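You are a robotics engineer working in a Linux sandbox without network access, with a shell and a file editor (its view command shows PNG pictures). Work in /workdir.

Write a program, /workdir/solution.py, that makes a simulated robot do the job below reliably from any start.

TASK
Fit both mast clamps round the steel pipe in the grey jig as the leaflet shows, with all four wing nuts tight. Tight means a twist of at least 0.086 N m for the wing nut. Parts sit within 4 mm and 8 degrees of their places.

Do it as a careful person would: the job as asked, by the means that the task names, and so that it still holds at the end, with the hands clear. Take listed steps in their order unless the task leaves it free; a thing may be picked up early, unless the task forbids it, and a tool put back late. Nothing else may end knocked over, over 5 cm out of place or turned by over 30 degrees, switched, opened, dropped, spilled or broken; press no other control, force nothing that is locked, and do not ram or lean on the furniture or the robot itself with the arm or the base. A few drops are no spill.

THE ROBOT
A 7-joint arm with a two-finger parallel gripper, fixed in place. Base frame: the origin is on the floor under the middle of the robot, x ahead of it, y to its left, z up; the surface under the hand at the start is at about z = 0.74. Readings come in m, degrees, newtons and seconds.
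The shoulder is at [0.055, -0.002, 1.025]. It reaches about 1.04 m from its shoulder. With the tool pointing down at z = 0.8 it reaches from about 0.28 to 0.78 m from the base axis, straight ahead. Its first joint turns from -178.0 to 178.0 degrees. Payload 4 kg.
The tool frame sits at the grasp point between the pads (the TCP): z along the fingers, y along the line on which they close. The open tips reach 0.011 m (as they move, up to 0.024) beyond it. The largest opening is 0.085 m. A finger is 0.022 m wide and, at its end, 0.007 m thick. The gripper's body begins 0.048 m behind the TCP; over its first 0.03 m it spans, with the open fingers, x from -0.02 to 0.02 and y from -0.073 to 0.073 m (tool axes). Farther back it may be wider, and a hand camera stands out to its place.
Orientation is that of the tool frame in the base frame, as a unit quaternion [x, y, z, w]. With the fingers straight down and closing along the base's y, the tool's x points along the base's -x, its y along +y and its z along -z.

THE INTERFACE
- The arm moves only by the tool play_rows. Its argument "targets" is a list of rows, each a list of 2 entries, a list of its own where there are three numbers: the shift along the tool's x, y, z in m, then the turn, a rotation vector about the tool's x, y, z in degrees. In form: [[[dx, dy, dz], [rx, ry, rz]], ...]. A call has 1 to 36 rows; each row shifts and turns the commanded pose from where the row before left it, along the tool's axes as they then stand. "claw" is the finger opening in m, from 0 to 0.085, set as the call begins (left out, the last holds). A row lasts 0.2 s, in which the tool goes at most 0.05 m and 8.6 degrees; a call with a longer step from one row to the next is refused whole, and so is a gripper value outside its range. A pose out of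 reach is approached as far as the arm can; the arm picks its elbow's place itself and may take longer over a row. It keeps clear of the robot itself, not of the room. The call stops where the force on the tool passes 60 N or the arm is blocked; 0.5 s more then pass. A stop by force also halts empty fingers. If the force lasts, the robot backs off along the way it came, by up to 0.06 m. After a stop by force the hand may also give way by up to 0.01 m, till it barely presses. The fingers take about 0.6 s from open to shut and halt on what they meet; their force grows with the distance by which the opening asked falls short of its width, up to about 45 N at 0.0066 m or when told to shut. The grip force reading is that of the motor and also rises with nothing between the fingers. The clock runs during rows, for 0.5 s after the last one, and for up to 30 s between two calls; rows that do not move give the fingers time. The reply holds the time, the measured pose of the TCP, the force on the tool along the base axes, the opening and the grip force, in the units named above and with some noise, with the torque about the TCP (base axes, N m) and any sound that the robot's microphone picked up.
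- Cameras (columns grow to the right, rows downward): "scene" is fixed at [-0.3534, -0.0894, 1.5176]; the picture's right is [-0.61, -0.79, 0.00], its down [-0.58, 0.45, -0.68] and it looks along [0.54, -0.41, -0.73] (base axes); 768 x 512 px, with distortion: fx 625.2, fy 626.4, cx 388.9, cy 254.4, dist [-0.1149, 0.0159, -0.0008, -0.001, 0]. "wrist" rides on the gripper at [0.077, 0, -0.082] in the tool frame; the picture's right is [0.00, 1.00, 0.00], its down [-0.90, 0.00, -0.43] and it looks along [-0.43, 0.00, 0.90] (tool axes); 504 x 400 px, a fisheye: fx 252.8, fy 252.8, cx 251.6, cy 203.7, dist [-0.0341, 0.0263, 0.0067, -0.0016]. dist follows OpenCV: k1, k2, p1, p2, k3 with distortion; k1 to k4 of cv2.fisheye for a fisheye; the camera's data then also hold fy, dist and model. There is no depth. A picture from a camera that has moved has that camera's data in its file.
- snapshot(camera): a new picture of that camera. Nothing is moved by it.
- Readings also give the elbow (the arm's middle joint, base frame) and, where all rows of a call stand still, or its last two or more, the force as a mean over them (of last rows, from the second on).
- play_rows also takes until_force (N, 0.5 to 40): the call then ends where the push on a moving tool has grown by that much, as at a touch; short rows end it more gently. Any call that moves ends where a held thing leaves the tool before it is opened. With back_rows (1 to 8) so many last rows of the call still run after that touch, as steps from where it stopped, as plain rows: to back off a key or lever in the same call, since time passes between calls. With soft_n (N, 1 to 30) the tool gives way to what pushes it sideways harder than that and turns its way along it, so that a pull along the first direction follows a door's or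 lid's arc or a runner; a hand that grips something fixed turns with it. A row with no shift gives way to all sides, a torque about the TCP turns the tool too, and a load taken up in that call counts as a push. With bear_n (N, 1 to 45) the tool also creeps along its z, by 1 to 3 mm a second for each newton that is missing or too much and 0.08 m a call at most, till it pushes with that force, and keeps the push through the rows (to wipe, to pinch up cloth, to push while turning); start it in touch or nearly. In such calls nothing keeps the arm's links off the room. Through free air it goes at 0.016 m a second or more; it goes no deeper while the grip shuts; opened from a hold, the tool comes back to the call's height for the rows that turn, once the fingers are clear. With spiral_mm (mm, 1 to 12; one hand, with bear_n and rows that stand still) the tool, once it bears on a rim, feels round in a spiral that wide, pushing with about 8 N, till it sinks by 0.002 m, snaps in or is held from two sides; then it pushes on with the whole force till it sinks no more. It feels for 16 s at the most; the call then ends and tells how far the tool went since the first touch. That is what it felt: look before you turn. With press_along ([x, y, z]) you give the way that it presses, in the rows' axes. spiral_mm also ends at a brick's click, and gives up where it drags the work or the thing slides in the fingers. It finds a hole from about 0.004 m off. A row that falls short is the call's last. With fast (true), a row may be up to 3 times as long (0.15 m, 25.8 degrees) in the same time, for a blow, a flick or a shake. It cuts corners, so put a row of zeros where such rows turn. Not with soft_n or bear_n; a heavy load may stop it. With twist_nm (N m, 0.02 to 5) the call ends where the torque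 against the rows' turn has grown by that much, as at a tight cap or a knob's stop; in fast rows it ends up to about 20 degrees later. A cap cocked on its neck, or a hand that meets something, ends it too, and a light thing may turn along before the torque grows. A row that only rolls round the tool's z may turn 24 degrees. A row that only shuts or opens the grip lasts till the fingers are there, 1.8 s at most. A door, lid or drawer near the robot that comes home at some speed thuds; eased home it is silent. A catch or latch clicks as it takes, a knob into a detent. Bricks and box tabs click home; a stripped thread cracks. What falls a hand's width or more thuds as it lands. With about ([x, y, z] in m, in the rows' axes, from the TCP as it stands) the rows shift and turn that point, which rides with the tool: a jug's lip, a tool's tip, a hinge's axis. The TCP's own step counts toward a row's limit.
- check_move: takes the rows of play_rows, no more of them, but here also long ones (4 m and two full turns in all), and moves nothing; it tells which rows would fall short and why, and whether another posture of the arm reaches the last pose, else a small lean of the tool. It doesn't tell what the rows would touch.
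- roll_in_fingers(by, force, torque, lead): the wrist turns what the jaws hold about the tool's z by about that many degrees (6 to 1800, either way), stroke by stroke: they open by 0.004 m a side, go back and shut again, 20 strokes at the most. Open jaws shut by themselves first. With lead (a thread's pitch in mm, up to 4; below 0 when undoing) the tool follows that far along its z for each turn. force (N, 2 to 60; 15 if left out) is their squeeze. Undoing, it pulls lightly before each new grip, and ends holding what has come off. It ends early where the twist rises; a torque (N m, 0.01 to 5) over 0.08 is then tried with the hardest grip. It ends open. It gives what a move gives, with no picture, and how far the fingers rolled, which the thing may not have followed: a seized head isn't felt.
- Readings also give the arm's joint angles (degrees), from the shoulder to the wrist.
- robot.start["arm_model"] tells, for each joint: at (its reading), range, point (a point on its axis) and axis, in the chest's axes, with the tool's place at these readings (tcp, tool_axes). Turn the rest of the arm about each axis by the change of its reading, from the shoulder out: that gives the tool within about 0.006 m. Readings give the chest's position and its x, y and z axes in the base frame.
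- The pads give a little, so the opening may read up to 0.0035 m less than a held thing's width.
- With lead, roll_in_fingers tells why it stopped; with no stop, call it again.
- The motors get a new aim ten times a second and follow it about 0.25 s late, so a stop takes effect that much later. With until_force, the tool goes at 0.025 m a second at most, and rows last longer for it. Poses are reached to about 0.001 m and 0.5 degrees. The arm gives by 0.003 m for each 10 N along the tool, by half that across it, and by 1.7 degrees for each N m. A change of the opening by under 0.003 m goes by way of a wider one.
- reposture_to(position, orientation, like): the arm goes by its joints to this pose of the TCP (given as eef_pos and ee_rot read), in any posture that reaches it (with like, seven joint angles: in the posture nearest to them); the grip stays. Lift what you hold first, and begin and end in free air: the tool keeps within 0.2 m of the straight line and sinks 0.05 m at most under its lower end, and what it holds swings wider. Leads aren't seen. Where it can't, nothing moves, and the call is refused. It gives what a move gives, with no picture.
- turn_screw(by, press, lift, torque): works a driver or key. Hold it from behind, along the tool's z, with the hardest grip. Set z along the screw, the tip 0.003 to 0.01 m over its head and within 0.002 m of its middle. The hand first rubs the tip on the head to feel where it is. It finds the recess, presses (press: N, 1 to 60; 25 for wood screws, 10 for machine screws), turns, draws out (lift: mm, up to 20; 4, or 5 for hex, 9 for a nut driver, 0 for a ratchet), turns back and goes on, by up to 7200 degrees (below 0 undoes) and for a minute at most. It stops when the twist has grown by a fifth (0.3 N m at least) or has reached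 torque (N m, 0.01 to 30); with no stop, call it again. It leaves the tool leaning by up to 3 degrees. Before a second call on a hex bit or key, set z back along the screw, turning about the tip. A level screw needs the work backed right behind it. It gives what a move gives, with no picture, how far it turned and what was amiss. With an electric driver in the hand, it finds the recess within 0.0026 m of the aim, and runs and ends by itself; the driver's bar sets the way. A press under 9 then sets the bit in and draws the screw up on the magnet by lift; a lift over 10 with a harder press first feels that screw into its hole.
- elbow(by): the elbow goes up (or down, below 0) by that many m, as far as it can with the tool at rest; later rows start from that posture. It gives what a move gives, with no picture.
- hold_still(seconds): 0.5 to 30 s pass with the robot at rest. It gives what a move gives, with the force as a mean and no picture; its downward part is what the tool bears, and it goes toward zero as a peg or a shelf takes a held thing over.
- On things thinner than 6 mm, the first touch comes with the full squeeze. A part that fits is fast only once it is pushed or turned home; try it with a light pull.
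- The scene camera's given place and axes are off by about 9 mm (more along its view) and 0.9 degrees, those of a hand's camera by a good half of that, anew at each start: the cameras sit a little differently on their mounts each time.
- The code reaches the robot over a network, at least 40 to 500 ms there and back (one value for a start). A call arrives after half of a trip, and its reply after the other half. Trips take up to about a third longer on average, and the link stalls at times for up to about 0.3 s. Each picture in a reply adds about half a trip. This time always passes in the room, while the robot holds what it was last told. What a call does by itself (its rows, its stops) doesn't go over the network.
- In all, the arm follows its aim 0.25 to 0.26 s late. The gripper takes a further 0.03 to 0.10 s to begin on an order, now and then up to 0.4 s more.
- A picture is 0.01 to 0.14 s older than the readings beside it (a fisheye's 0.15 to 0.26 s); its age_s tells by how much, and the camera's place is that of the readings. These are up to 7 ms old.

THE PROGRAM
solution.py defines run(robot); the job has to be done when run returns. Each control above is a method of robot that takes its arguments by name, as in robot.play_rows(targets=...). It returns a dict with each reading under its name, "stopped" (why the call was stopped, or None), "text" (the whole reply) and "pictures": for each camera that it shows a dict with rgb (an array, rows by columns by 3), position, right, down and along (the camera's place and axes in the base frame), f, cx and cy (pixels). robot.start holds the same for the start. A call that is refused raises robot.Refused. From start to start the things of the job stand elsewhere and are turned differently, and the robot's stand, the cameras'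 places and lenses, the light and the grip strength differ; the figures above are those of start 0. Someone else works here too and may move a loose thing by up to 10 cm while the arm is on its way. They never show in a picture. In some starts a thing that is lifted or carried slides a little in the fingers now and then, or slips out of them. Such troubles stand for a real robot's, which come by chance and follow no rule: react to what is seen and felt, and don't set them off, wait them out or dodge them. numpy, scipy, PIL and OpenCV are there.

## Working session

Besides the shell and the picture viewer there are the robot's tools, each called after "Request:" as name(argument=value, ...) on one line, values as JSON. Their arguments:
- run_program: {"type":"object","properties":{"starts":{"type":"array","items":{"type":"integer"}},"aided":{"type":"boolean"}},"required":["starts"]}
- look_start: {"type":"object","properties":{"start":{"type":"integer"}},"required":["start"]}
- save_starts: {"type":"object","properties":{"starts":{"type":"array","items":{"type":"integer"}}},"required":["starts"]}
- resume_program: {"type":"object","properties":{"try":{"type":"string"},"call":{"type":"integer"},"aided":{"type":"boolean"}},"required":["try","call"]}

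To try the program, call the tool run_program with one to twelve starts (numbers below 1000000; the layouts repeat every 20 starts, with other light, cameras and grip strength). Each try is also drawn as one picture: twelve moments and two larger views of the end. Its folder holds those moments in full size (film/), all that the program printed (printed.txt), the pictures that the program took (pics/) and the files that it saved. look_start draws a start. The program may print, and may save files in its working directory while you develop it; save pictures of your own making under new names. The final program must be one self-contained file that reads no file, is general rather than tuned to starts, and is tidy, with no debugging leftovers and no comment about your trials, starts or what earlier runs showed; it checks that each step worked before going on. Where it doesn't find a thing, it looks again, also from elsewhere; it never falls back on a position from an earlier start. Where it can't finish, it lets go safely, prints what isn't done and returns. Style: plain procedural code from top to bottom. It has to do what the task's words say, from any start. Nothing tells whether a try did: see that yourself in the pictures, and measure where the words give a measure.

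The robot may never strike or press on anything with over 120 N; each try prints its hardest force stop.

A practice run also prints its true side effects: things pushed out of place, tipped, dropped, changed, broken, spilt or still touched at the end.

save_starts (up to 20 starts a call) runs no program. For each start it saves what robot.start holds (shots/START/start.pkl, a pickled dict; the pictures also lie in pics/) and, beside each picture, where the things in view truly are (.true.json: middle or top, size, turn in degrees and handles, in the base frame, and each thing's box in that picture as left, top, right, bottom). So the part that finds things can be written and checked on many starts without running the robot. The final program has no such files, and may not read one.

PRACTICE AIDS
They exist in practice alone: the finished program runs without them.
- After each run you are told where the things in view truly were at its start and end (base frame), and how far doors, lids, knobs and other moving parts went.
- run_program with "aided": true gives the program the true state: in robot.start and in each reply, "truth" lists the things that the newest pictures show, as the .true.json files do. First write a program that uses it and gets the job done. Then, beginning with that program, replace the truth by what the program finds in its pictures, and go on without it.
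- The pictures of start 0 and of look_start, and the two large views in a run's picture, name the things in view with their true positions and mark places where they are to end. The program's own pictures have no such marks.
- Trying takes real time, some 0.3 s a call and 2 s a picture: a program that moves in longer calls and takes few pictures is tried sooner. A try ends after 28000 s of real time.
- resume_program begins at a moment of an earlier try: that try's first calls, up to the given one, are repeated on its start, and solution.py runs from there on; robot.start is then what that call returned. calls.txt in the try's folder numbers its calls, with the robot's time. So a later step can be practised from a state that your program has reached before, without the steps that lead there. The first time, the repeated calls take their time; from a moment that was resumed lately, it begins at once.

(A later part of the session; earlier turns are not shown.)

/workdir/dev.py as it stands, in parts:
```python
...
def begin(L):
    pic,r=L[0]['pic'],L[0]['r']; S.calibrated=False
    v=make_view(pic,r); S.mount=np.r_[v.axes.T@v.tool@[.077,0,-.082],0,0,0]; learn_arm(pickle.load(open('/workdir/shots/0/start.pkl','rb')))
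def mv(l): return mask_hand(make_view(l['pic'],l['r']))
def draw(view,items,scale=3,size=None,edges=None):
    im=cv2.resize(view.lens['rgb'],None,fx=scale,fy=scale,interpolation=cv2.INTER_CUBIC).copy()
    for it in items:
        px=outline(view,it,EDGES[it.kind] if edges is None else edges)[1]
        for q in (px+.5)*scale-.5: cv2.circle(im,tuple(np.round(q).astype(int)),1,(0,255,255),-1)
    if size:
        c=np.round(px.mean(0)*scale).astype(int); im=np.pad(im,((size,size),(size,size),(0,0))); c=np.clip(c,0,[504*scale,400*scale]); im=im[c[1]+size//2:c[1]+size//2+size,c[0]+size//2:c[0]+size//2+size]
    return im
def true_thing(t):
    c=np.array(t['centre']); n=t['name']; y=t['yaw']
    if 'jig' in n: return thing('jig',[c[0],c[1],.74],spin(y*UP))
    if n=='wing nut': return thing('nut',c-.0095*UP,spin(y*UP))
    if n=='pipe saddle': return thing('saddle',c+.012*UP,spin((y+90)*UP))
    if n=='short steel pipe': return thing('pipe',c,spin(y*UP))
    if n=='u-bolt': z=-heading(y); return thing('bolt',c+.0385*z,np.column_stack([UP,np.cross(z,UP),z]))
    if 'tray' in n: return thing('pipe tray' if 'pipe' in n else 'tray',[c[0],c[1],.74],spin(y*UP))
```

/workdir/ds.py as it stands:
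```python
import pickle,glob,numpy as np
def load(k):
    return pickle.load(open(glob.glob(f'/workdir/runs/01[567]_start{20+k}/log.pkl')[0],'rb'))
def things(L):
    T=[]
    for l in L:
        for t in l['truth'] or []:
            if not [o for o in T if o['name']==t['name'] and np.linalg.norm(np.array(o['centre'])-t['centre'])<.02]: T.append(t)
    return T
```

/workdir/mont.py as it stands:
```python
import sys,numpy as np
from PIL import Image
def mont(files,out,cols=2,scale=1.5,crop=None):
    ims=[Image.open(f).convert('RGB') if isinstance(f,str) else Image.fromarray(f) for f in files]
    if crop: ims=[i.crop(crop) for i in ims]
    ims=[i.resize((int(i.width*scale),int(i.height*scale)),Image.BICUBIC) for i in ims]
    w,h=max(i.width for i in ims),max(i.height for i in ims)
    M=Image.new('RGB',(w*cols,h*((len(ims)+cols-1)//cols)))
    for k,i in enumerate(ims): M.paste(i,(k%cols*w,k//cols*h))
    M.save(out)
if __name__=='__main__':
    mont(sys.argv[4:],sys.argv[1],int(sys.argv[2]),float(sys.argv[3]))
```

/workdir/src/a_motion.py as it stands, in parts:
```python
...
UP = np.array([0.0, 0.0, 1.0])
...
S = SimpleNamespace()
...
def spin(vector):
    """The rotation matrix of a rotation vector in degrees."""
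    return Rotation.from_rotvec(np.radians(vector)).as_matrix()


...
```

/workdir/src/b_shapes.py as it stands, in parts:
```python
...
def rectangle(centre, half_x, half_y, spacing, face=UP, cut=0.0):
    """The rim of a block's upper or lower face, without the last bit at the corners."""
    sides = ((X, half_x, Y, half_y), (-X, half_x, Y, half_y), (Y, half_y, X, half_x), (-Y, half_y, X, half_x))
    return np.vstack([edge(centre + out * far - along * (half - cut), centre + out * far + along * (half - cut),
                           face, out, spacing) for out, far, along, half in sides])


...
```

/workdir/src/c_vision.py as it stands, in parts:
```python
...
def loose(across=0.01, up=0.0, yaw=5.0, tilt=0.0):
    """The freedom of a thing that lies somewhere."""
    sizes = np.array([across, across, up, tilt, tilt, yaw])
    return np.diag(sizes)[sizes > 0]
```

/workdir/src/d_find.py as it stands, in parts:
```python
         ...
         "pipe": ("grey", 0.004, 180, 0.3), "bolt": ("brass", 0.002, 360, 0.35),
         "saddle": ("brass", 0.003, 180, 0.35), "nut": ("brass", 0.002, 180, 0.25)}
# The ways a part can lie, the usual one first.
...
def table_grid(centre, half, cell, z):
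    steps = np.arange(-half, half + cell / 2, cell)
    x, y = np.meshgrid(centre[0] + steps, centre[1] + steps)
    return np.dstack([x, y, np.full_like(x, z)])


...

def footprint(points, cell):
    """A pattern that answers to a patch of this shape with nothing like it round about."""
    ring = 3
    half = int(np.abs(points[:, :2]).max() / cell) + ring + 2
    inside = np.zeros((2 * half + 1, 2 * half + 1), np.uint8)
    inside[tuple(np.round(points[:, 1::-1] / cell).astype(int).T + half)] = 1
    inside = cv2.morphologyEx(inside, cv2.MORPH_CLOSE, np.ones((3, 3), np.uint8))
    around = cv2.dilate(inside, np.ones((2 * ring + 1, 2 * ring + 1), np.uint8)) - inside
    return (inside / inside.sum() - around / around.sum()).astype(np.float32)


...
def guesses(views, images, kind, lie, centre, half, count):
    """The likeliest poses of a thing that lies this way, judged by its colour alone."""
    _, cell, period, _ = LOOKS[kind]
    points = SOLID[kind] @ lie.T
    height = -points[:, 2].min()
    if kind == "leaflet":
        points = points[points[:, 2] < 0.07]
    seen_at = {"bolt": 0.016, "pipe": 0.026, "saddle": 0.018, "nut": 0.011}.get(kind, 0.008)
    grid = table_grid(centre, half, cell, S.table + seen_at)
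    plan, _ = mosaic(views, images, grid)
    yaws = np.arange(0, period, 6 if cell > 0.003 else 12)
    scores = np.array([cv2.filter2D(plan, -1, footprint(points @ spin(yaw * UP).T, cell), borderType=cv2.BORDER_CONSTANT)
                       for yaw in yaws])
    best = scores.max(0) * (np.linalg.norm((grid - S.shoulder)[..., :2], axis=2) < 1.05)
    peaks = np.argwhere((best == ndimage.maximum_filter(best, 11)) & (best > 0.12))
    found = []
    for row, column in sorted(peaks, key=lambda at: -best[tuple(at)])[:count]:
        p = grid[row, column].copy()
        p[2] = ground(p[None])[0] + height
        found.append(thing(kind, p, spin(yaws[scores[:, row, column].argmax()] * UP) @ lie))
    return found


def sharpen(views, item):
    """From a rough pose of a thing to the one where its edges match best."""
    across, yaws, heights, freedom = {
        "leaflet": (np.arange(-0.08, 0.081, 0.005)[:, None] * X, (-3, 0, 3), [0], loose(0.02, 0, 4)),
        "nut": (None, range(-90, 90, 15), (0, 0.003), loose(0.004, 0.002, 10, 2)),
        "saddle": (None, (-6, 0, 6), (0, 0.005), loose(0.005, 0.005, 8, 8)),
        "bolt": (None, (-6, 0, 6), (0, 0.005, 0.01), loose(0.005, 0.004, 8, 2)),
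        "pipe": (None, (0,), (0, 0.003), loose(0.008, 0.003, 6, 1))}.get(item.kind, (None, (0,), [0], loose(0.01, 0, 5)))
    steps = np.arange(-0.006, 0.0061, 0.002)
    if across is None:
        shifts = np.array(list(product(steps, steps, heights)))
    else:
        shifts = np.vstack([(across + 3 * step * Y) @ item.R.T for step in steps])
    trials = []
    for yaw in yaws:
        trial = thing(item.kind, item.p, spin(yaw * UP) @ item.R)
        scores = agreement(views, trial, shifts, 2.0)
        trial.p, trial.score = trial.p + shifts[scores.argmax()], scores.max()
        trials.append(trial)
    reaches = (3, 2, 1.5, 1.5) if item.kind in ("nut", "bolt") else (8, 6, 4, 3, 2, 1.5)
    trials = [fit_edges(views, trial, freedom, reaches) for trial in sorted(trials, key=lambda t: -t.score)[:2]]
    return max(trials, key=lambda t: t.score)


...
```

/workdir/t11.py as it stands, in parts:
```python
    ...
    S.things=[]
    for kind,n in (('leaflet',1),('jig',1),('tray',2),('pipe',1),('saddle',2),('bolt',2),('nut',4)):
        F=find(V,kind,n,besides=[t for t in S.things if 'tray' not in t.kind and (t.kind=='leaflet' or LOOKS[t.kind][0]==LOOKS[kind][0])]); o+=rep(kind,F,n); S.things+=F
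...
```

```bash
cd /workdir && sed -i "s/y=t\['yaw'\]/y=t.get('yaw',0)/" dev.py && cat > par.sh <<'E'
#!/bin/bash
# usage: par.sh script  -> runs layouts 0..19 on 2 cpus
export OMP_NUM_THREADS=1 OPENBLAS_NUM_THREADS=1
python $1 ${2:-0 1 2 3 4 5 6 7 8 9} > o1.txt 2>&1 &
python $1 ${3:-10 11 12 13 14 15 16 17 18 19} > o2.txt 2>&1; wait; cat o1.txt o2.txt
E
chmod +x par.sh; ./par.sh t11.py
```

```text
0 | leaf 787/-0(0.49) ~0.15 | jig 2/-1(0.86) ~0.53 | leaf 1/0(0.83) ~0.53 | jig 0/-0(0.81) ~0.38 | tray 4/0(0.87) 5/-0(0.62) ~0.36 | pipe 2/0(0.67) ~0.34 | sadd 4/1(0.69) 6/0(0.69) ~0.17 | bolt 2/-0(0.62) 2/-1(0.55) ~0.26 | nut 1/7(0.47) 2/2(0.40) 4/5(0.32) 2/-13(0.26) ~0.00 12s
1 | leaf 683/90(0.52) ~0.40 | jig 1/0(0.66) ~0.27 | leaf 3/0(0.83) ~0.61 | jig 1/-0(0.81) ~0.25 | tray 5/-0(0.84) 5/-0(0.83) ~0.00 | pipe 3/-0(0.77) ~0.50 | sadd 1/-0(0.74) 1/-0(0.69) ~0.19 | bolt 2/-0(0.67) 2/-1(0.57) ~0.29 | nut 1/1(0.53) 2/-4(0.52) 2/-0(0.47) 2/1(0.41) ~0.08 13s
2 | leaf 6/1(0.79) ~0.59 | jig 6/1(0.91) ~0.02 | leaf 625/2(0.57) ~0.17 | jig 0/0(0.88) ~0.18 | tray 5/-0(0.93) 5/-1(0.67) ~0.47 | pipe 1/-0(0.74) ~0.27 | sadd 1/-1(0.82) 1/-0(0.78) ~0.22 | bolt 1/-0(0.70) 0/1(0.68) ~0.32 | nut 0/-0(0.55) 2/0(0.55) 1/-0(0.52) 0/-1(0.46) ~0.14 11s
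3 | leaf 6/-0(0.84) ~0.44 | jig 3/-0(0.87) ~0.34 | leaf 653/4(0.54) ~0.09 | jig 1/0(0.85) ~0.50 | tray 4/-0(0.90) 4/1(0.69) ~0.39 | pipe 2/1(0.72) ~0.38 | sadd 1/0(0.80) 1/-0(0.74) ~0.20 | bolt 1/1(0.64) 1/-0(0.61) ~0.31 | nut 2/-1(0.58) 1/0(0.48) 1/-2(0.46) 2/-1(0.28) ~0.12 13s
4 | leaf 698/-89(0.57) ~0.33 | jig 15/-0(0.59) ~0.40 | leaf 2/0(0.86) ~0.59 | jig 1/-0(0.84) ~0.42 | tray 5/0(0.84) 4/-1(0.68) ~0.38 | pipe 2/0(0.75) ~0.33 | sadd 1/-1(0.78) 1/-0(0.67) ~0.24 | bolt 3/0(0.69) 4/-1(0.64) ~0.28 | nut 1/-6(0.53) 3/-3(0.50) 1/-1(0.49) 1/-7(0.46) ~0.00 11s
5 | leaf 664/90(0.58) ~0.50 | jig 0/-2(0.58) ~0.12 | leaf 183/-0(0.61) ~0.59 | jig 1/-0(0.80) ~0.14 | tray 5/0(0.78) 5/0(0.68) ~0.00 | pipe 1/1(0.67) ~0.29 | sadd 1/0(0.72) 3/1(0.60) ~0.21 | bolt 2/1(0.63) 1/1(0.61) ~0.30 | nut 1/-2(0.51) 1/-1(0.47) 1/1(0.43) 2/2(0.33) ~0.17 11s
6 | leaf 7/-0(0.81) ~0.31 | jig 6/0(0.89) ~0.30 | leaf 1/-0(0.87) ~0.28 | jig 1/0(0.86) ~0.34 | tray 5/-0(0.88) 4/-0(0.87) ~0.00 | pipe 1/-0(0.73) ~0.33 | sadd 0/0(0.73) 1/-0(0.65) ~0.18 | bolt 2/-0(0.60) 2/1(0.58) ~0.26 | nut 1/-2(0.55) 2/-1(0.52) 1/1(0.51) 1/2(0.45) ~0.18 12s
7 | leaf 6/0(0.82) ~0.63 | jig 4/1(0.90) ~0.37 | leaf 0/-0(0.86) ~0.62 | jig 0/0(0.84) ~0.30 | tray 4/-0(0.79) 5/0(0.68) ~0.37 | pipe 1/1(0.76) ~0.30 | sadd 1/0(0.75) 3/1(0.71) ~0.20 | bolt 1/-0(0.61) 3/-0(0.58) ~0.28 | nut 1/-1(0.52) 1/-1(0.46) 2/4(0.41) 4/6(0.33) ~0.00 12s
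8 | leaf 680/90(0.61) ~0.43 | jig 7/0(0.90) ~0.40 | leaf 683/90(0.61) ~0.43 | jig 0/1(0.90) ~0.45 | tray 4/0(0.82) 5/-0(0.67) ~0.41 | pipe 1/-0(0.74) ~0.36 | sadd 1/0(0.82) 3/0(0.78) ~0.23 | bolt 2/-0(0.67) 2/-1(0.61) ~0.30 | nut 1/0(0.56) 3/0(0.50) 1/-3(0.47) 1/-7(0.38) ~0.12 12s
9 | leaf 734/89(0.51) ~0.37 | jig 3/-0(0.87) ~0.29 | leaf 2/1(0.80) ~0.51 | jig 1/-0(0.83) ~0.25 | tray 5/0(0.90) 4/-1(0.69) ~0.41 | pipe 2/0(0.74) ~0.38 | sadd 1/0(0.72) 1/1(0.54) ~0.18 | bolt 4/-0(0.61) 3/-1(0.61) ~0.28 | nut 3/4(0.47) 2/-0(0.43) 3/0(0.40) 9/3(0.25) ~0.00 12s
10 | leaf 0/-0(0.81) ~0.55 | jig 5/-0(0.81) ~0.36 | leaf 0/0(0.85) ~0.39 | jig 2/0(0.86) ~0.41 | tray 4/-0(0.92) 5/-0(0.70) ~0.41 | pipe 2/0(0.72) ~0.36 | sadd 3/-1(0.78) 1/0(0.77) ~0.14 | bolt 2/-1(0.62) 2/0(0.62) ~0.29 | nut 1/2(0.53) 2/1(0.49) 2/-0(0.45) 2/-0(0.43) ~0.00 12s
11 | leaf 693/-87(0.60) ~0.43 | jig 6/0(0.82) ~0.38 | leaf 825/2(0.60) ~0.08 | jig 1/0(0.91) ~0.17 | tray 5/0(0.84) 4/0(0.82) ~0.00 | pipe 0/0(0.75) ~0.35 | sadd 1/1(0.82) 1/-0(0.74) ~0.24 | bolt 2/-0(0.70) 1/-0(0.66) ~0.00 | nut 1/2(0.52) 1/2(0.52) 2/-5(0.41) 1/-1(0.39) ~0.14 13s
12 | leaf 924/-83(0.68) ~0.56 | jig 13/0(0.85) ~0.31 | leaf 2/-0(0.85) ~0.66 | jig 1/1(0.86) ~0.24 | tray 5/0(0.87) 5/-0(0.61) ~0.31 | pipe 1/0(0.72) ~0.48 | sadd 2/-0(0.85) 1/0(0.84) ~0.18 | bolt 2/0(0.60) 2/-0(0.57) ~0.00 | nut 0/-7(0.51) 1/1(0.51) 1/-2(0.48) 1/-0(0.43) ~0.00 11s
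13 | leaf 741/2(0.50) ~0.43 | jig 6/-0(0.88) ~0.32 | leaf 670/-87(0.70) ~0.51 | jig 1/-0(0.88) ~0.37 | tray 4/-0(0.86) 4/-0(0.61) ~0.29 | pipe 5/1(0.69) ~0.39 | sadd 3/1(0.76) 2/-1(0.72) ~0.16 | bolt 2/-1(0.53) 1/-1(0.46) ~0.20 | nut 2/-3(0.44) 1/-2(0.42) 1/-2(0.36) 2/5(0.34) ~0.14 13s
14 | leaf 7/-0(0.76) ~0.30 | jig 3/-0(0.81) ~0.08 | leaf 2/0(0.81) ~0.53 | jig 1/-0(0.89) ~0.06 | tray 5/-2(0.81) 4/-0(0.80) ~0.00 | pipe 2/-1(0.77) ~0.51 | sadd 1/1(0.74) 0/-1(0.67) ~0.18 | bolt 0/-1(0.58) 2/-2(0.54) ~0.30 | nut 2/-0(0.42) 1/-0(0.40) 2/-1(0.32) MISS ~0.24 10s
15 | leaf 740/-89(0.55) ~0.47 | jig 3/1(0.60) ~0.16 | leaf 185/0(0.56) ~0.55 | jig 1/0(0.82) ~0.35 | tray 4/-0(0.90) 6/-0(0.61) ~0.00 | pipe 2/-0(0.64) ~0.27 | sadd 2/1(0.67) 1/0(0.67) ~0.19 | bolt 2/-0(0.62) 2/-0(0.61) ~0.31 | nut 2/-7(0.55) 2/-5(0.51) 1/-1(0.40) 1/2(0.39) ~0.00 10s
16 | leaf 6/1(0.65) ~0.62 | jig 8/1(0.90) ~0.56 | leaf 4/0(0.77) ~0.58 | jig 2/0(0.90) ~0.49 | tray 5/1(0.86) 5/1(0.68) ~0.35 | pipe 5/1(0.62) ~0.32 | sadd 3/-4(0.67) 2/2(0.63) ~0.21 | bolt 6/1(0.54) 8/3(0.53) ~0.26 | nut 1/5(0.44) 1/5(0.43) 1/3(0.31) MISS ~0.03 11s
17 | leaf 674/-87(0.66) ~0.61 | jig 3/0(0.91) ~0.56 | leaf 1/-0(0.86) ~0.61 | jig 1/-0(0.91) ~0.28 | tray 4/0(0.87) 5/-0(0.67) ~0.40 | pipe 1/0(0.72) ~0.34 | sadd 1/1(0.77) 4/0(0.75) ~0.17 | bolt 2/-0(0.60) 2/1(0.59) ~0.29 | nut 2/-0(0.52) 1/1(0.51) 1/2(0.50) 1/-0(0.44) ~0.00 12s
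18 | leaf 6/0(0.83) ~0.64 | jig 7/1(0.78) ~0.07 | leaf 1/-0(0.87) ~0.64 | jig 1/0(0.82) ~0.13 | tray 4/0(0.87) 4/-0(0.74) ~0.37 | pipe 1/0(0.77) ~0.14 | sadd 0/0(0.77) 5/-1(0.70) ~0.16 | bolt 3/-0(0.71) 2/0(0.66) ~0.31 | nut 1/-1(0.49) 4/-2(0.45) 1/-5(0.40) 3/3(0.35) ~0.14 11s
19 | leaf 2/0(0.73) ~0.60 | jig 2/-0(0.91) ~0.33 | leaf 0/-0(0.87) ~0.52 | jig 1/-0(0.91) ~0.37 | tray 4/-0(0.87) 5/0(0.67) ~0.43 | pipe 1/1(0.74) ~0.54 | sadd 2/0(0.77) 1/-1(0.76) ~0.20 | bolt 1/1(0.63) 1/-0(0.62) ~0.29 | nut 0/1(0.51) 1/-2(0.49) 1/-0(0.48) 1/-1(0.42) ~0.00 12s
```

```bash
cd /workdir && cat > t12.py <<'E'
from dev import *
M=pickle.load(open('mounts.pkl','rb'))
ims=[]
for k in (11,5):
    L=load(k); begin(L); S.mount=M[k][0]; S.calibrated=True; T=things(L)
    t=[true_thing(t) for t in T if 'saddle tray' in t['name']][0]
    V=[mv(l) for l in L if l['name'] in('wing nut','pipe saddle')]
    V=sorted(V,key=lambda v:np.linalg.norm(eye(v)-t.p))[:4]
    E=np.vstack([rectangle(.013*UP,.105,.1,.012),rectangle(0*UP,.105,.1,.012,-UP)])
    for v in V[:2]: ims.append(draw(v,[t],2,edges=E))
mont(ims,'pics/a.png',2,1)
E
python t12.py
```

```text
(no output)
```

View /workdir/pics/a.png

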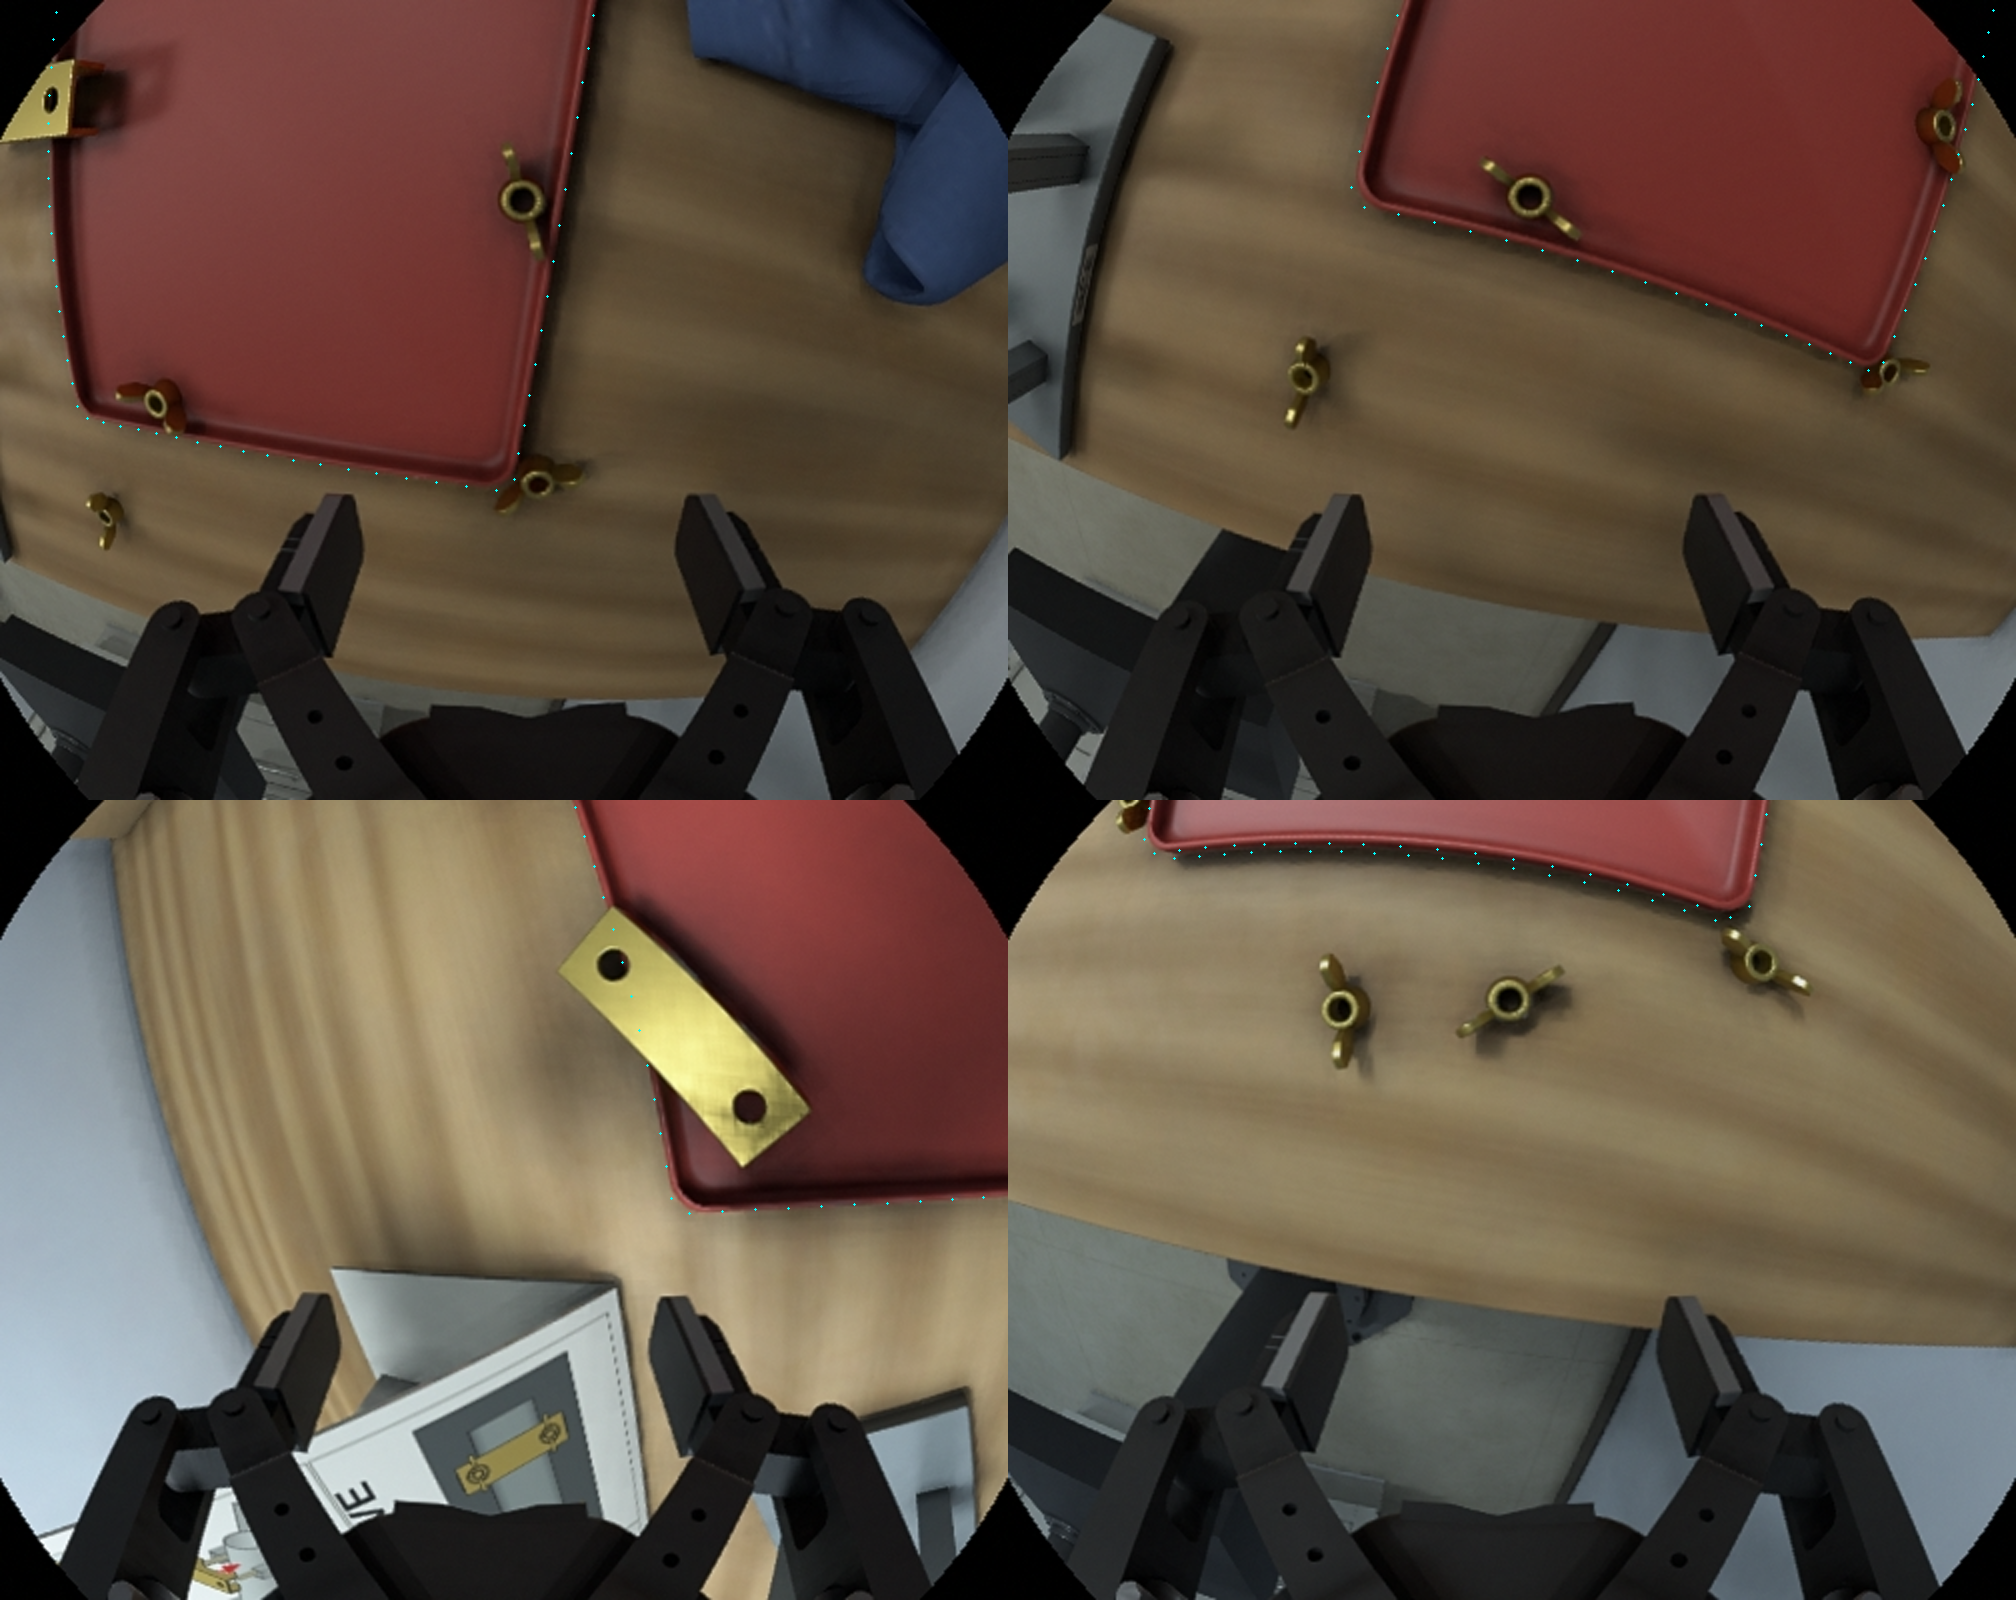

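```bash
cd /workdir && python - <<'E'
s=open('src/d_find.py').read()
s=s.replace('''def footprint(points, cell):
    """A pattern that answers to a patch of this shape with nothing like it round about."""
    ring = 3
''','''def leaflet_pattern(yaw, cell):
    """A pattern that answers to the leaflet's foot: pale behind it, but not before it or beside it."""
    x, y, _ = np.moveaxis((table_grid((0, 0), 0.3, cell, 0) @ spin(yaw * UP)) - LEAFLET_FOOT, -1, 0)
    x, behind = abs(x), (y > 0) & (y < 0.05)
    parts = ((x < 0.21) & behind, 1), ((x < 0.21) & (y < 0) & (y > -0.03), -1), ((x > 0.22) & (x < 0.27) & behind, -1)
    return sum(sign * part / part.sum() for part, sign in parts).astype(np.float32)


def footprint(points, cell):
    """A pattern that answers to a patch of this shape with nothing like it round about."""
    ring = 3
''')
s=s.replace('''    height = -points[:, 2].min()
    if kind == "leaflet":
        points = points[points[:, 2] < 0.07]
''','''    height = max(0, -points[:, 2].min())
''')
s=s.replace('''    scores = np.array([cv2.filter2D(plan, -1, footprint(points @ spin(yaw * UP).T, cell), borderType=cv2.BORDER_CONSTANT)
                       for yaw in yaws])
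''','''    if kind == "leaflet":
        yaws = S.middle - 90 + np.arange(-48, 49, 4)
    patterns = [leaflet_pattern(yaw, cell) if kind == "leaflet" else footprint(points @ spin(yaw * UP).T, cell) for yaw in yaws]
    scores = np.array([cv2.filter2D(plan, -1, pattern, borderType=cv2.BORDER_CONSTANT) for pattern in patterns])
''')
s=s.replace("(np.arange(-0.08, 0.081, 0.005)[:, None] * X, (-3, 0, 3), [0], loose(0.02, 0, 4))","(np.arange(-0.04, 0.041, 0.005)[:, None] * X, (-3, 0, 3), [0], loose(0.02, 0, 4))")
s=s.replace('"nut": ("brass", 0.002, 180, 0.25)','"nut": ("brass", 0.002, 180, 0.2)')
open('src/d_find.py','w').write(s)
s=open('t11.py').read()
s=s.replace(",('pipe',1),('saddle',2),('bolt',2),('nut',4)","")
open('t11b.py','w').write(s)
E
./par.sh t11b.py
```

```text
0 | leaf 4/-0(0.84) ~0.42 | jig 2/-1(0.86) ~0.53 | leaf 1/0(0.83) ~0.10 | jig 0/-0(0.81) ~0.38 | tray 2/-0(0.82) 4/-0(0.62) ~0.36 3s
1 | leaf 1/1(0.80) ~0.27 | jig 1/0(0.66) ~0.27 | leaf 3/0(0.83) ~0.27 | jig 1/-0(0.81) ~0.25 | tray 4/-0(0.83) 4/-0(0.78) ~0.00 3s
2 | leaf 6/1(0.79) ~0.13 | jig 6/1(0.91) ~0.02 | leaf 1/0(0.85) ~0.20 | jig 0/0(0.89) ~0.45 | tray 2/-0(0.88) 2/-1(0.70) ~0.49 3s
3 | leaf 6/-0(0.84) ~0.14 | jig 3/-0(0.87) ~0.34 | leaf 1/0(0.85) ~0.18 | jig 1/0(0.85) ~0.50 | tray 1/-0(0.87) 1/1(0.75) ~0.43 3s
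4 | leaf 16/1(0.59) ~0.17 | jig 15/-0(0.59) ~0.40 | leaf 2/0(0.86) ~0.20 | jig 1/-0(0.84) ~0.42 | tray 4/0(0.80) 1/-0(0.71) ~0.37 4s
5 | leaf 2/-1(0.72) ~0.24 | jig 0/-2(0.58) ~0.12 | leaf 3/-0(0.85) ~0.13 | jig 1/-0(0.80) ~0.14 | tray 1/-0(0.77) 2/0(0.73) ~0.00 4s
6 | leaf 7/-0(0.81) ~0.13 | jig 6/0(0.89) ~0.30 | leaf 1/-0(0.87) ~0.16 | jig 1/0(0.86) ~0.34 | tray 1/-0(0.92) 1/-0(0.84) ~0.00 3s
7 | leaf 6/0(0.82) ~0.15 | jig 4/1(0.90) ~0.37 | leaf 0/-0(0.86) ~0.21 | jig 0/0(0.84) ~0.30 | tray 2/-0(0.76) 1/0(0.73) ~0.38 3s
8 | leaf 9/0(0.78) ~0.27 | jig 7/0(0.90) ~0.40 | leaf 1/0(0.84) ~0.22 | jig 0/1(0.90) ~0.45 | tray 1/0(0.80) 1/-0(0.72) ~0.42 4s
9 | leaf 4/0(0.83) ~0.11 | jig 3/-0(0.87) ~0.29 | leaf 2/1(0.80) ~0.23 | jig 1/-0(0.83) ~0.25 | tray 4/0(0.85) 2/-0(0.69) ~0.41 4s
10 | leaf 0/-0(0.81) ~0.15 | jig 5/-0(0.81) ~0.36 | leaf 0/0(0.85) ~0.19 | jig 2/0(0.86) ~0.41 | tray 2/-0(0.88) 2/-0(0.72) ~0.42 3s
11 | leaf 8/-0(0.66) ~0.18 | jig 6/0(0.82) ~0.38 | leaf 2/-0(0.85) ~0.18 | jig 1/0(0.91) ~0.07 | tray 4/-0(0.84) 1/0(0.79) ~0.00 3s
12 | leaf 13/-2(0.55) ~0.19 | jig 13/0(0.85) ~0.54 | leaf 2/-0(0.85) ~0.04 | jig 1/1(0.86) ~0.24 | tray 2/0(0.82) 1/-0(0.66) ~0.31 3s
13 | leaf 2/1(0.77) ~0.40 | jig 6/-0(0.88) ~0.27 | leaf 0/0(0.84) ~0.42 | jig 1/-0(0.88) ~0.37 | tray 1/-0(0.83) 1/0(0.63) ~0.27 3s
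14 | leaf 7/-0(0.76) ~0.40 | jig 3/-0(0.81) ~0.08 | leaf 2/0(0.81) ~0.06 | jig 1/-0(0.89) ~0.06 | tray 2/-1(0.86) 0/-0(0.78) ~0.00 4s
15 | leaf 10/1(0.67) ~0.23 | jig 3/1(0.60) ~0.16 | leaf 1/-0(0.84) ~0.04 | jig 1/0(0.82) ~0.35 | tray 3/-0(0.86) 2/-0(0.66) ~0.00 3s
16 | leaf 6/1(0.65) ~0.46 | jig 8/1(0.90) ~0.56 | leaf 4/0(0.77) ~0.35 | jig 2/0(0.90) ~0.49 | tray 4/0(0.82) 4/1(0.65) ~0.34 3s
17 | leaf 3/0(0.83) ~0.19 | jig 3/0(0.91) ~0.56 | leaf 1/-0(0.86) ~0.17 | jig 1/-0(0.91) ~0.28 | tray 1/0(0.84) 0/0(0.74) ~0.41 3s
18 | leaf 6/0(0.83) ~0.23 | jig 7/1(0.78) ~0.07 | leaf 1/-0(0.87) ~0.16 | jig 1/0(0.82) ~0.13 | tray 1/0(0.84) 1/-0(0.77) ~0.39 3s
19 | leaf 2/0(0.73) ~0.18 | jig 2/-0(0.91) ~0.33 | leaf 0/-0(0.87) ~0.12 | jig 1/-0(0.91) ~0.37 | tray 1/-0(0.85) 4/0(0.66) ~0.45 4s
```

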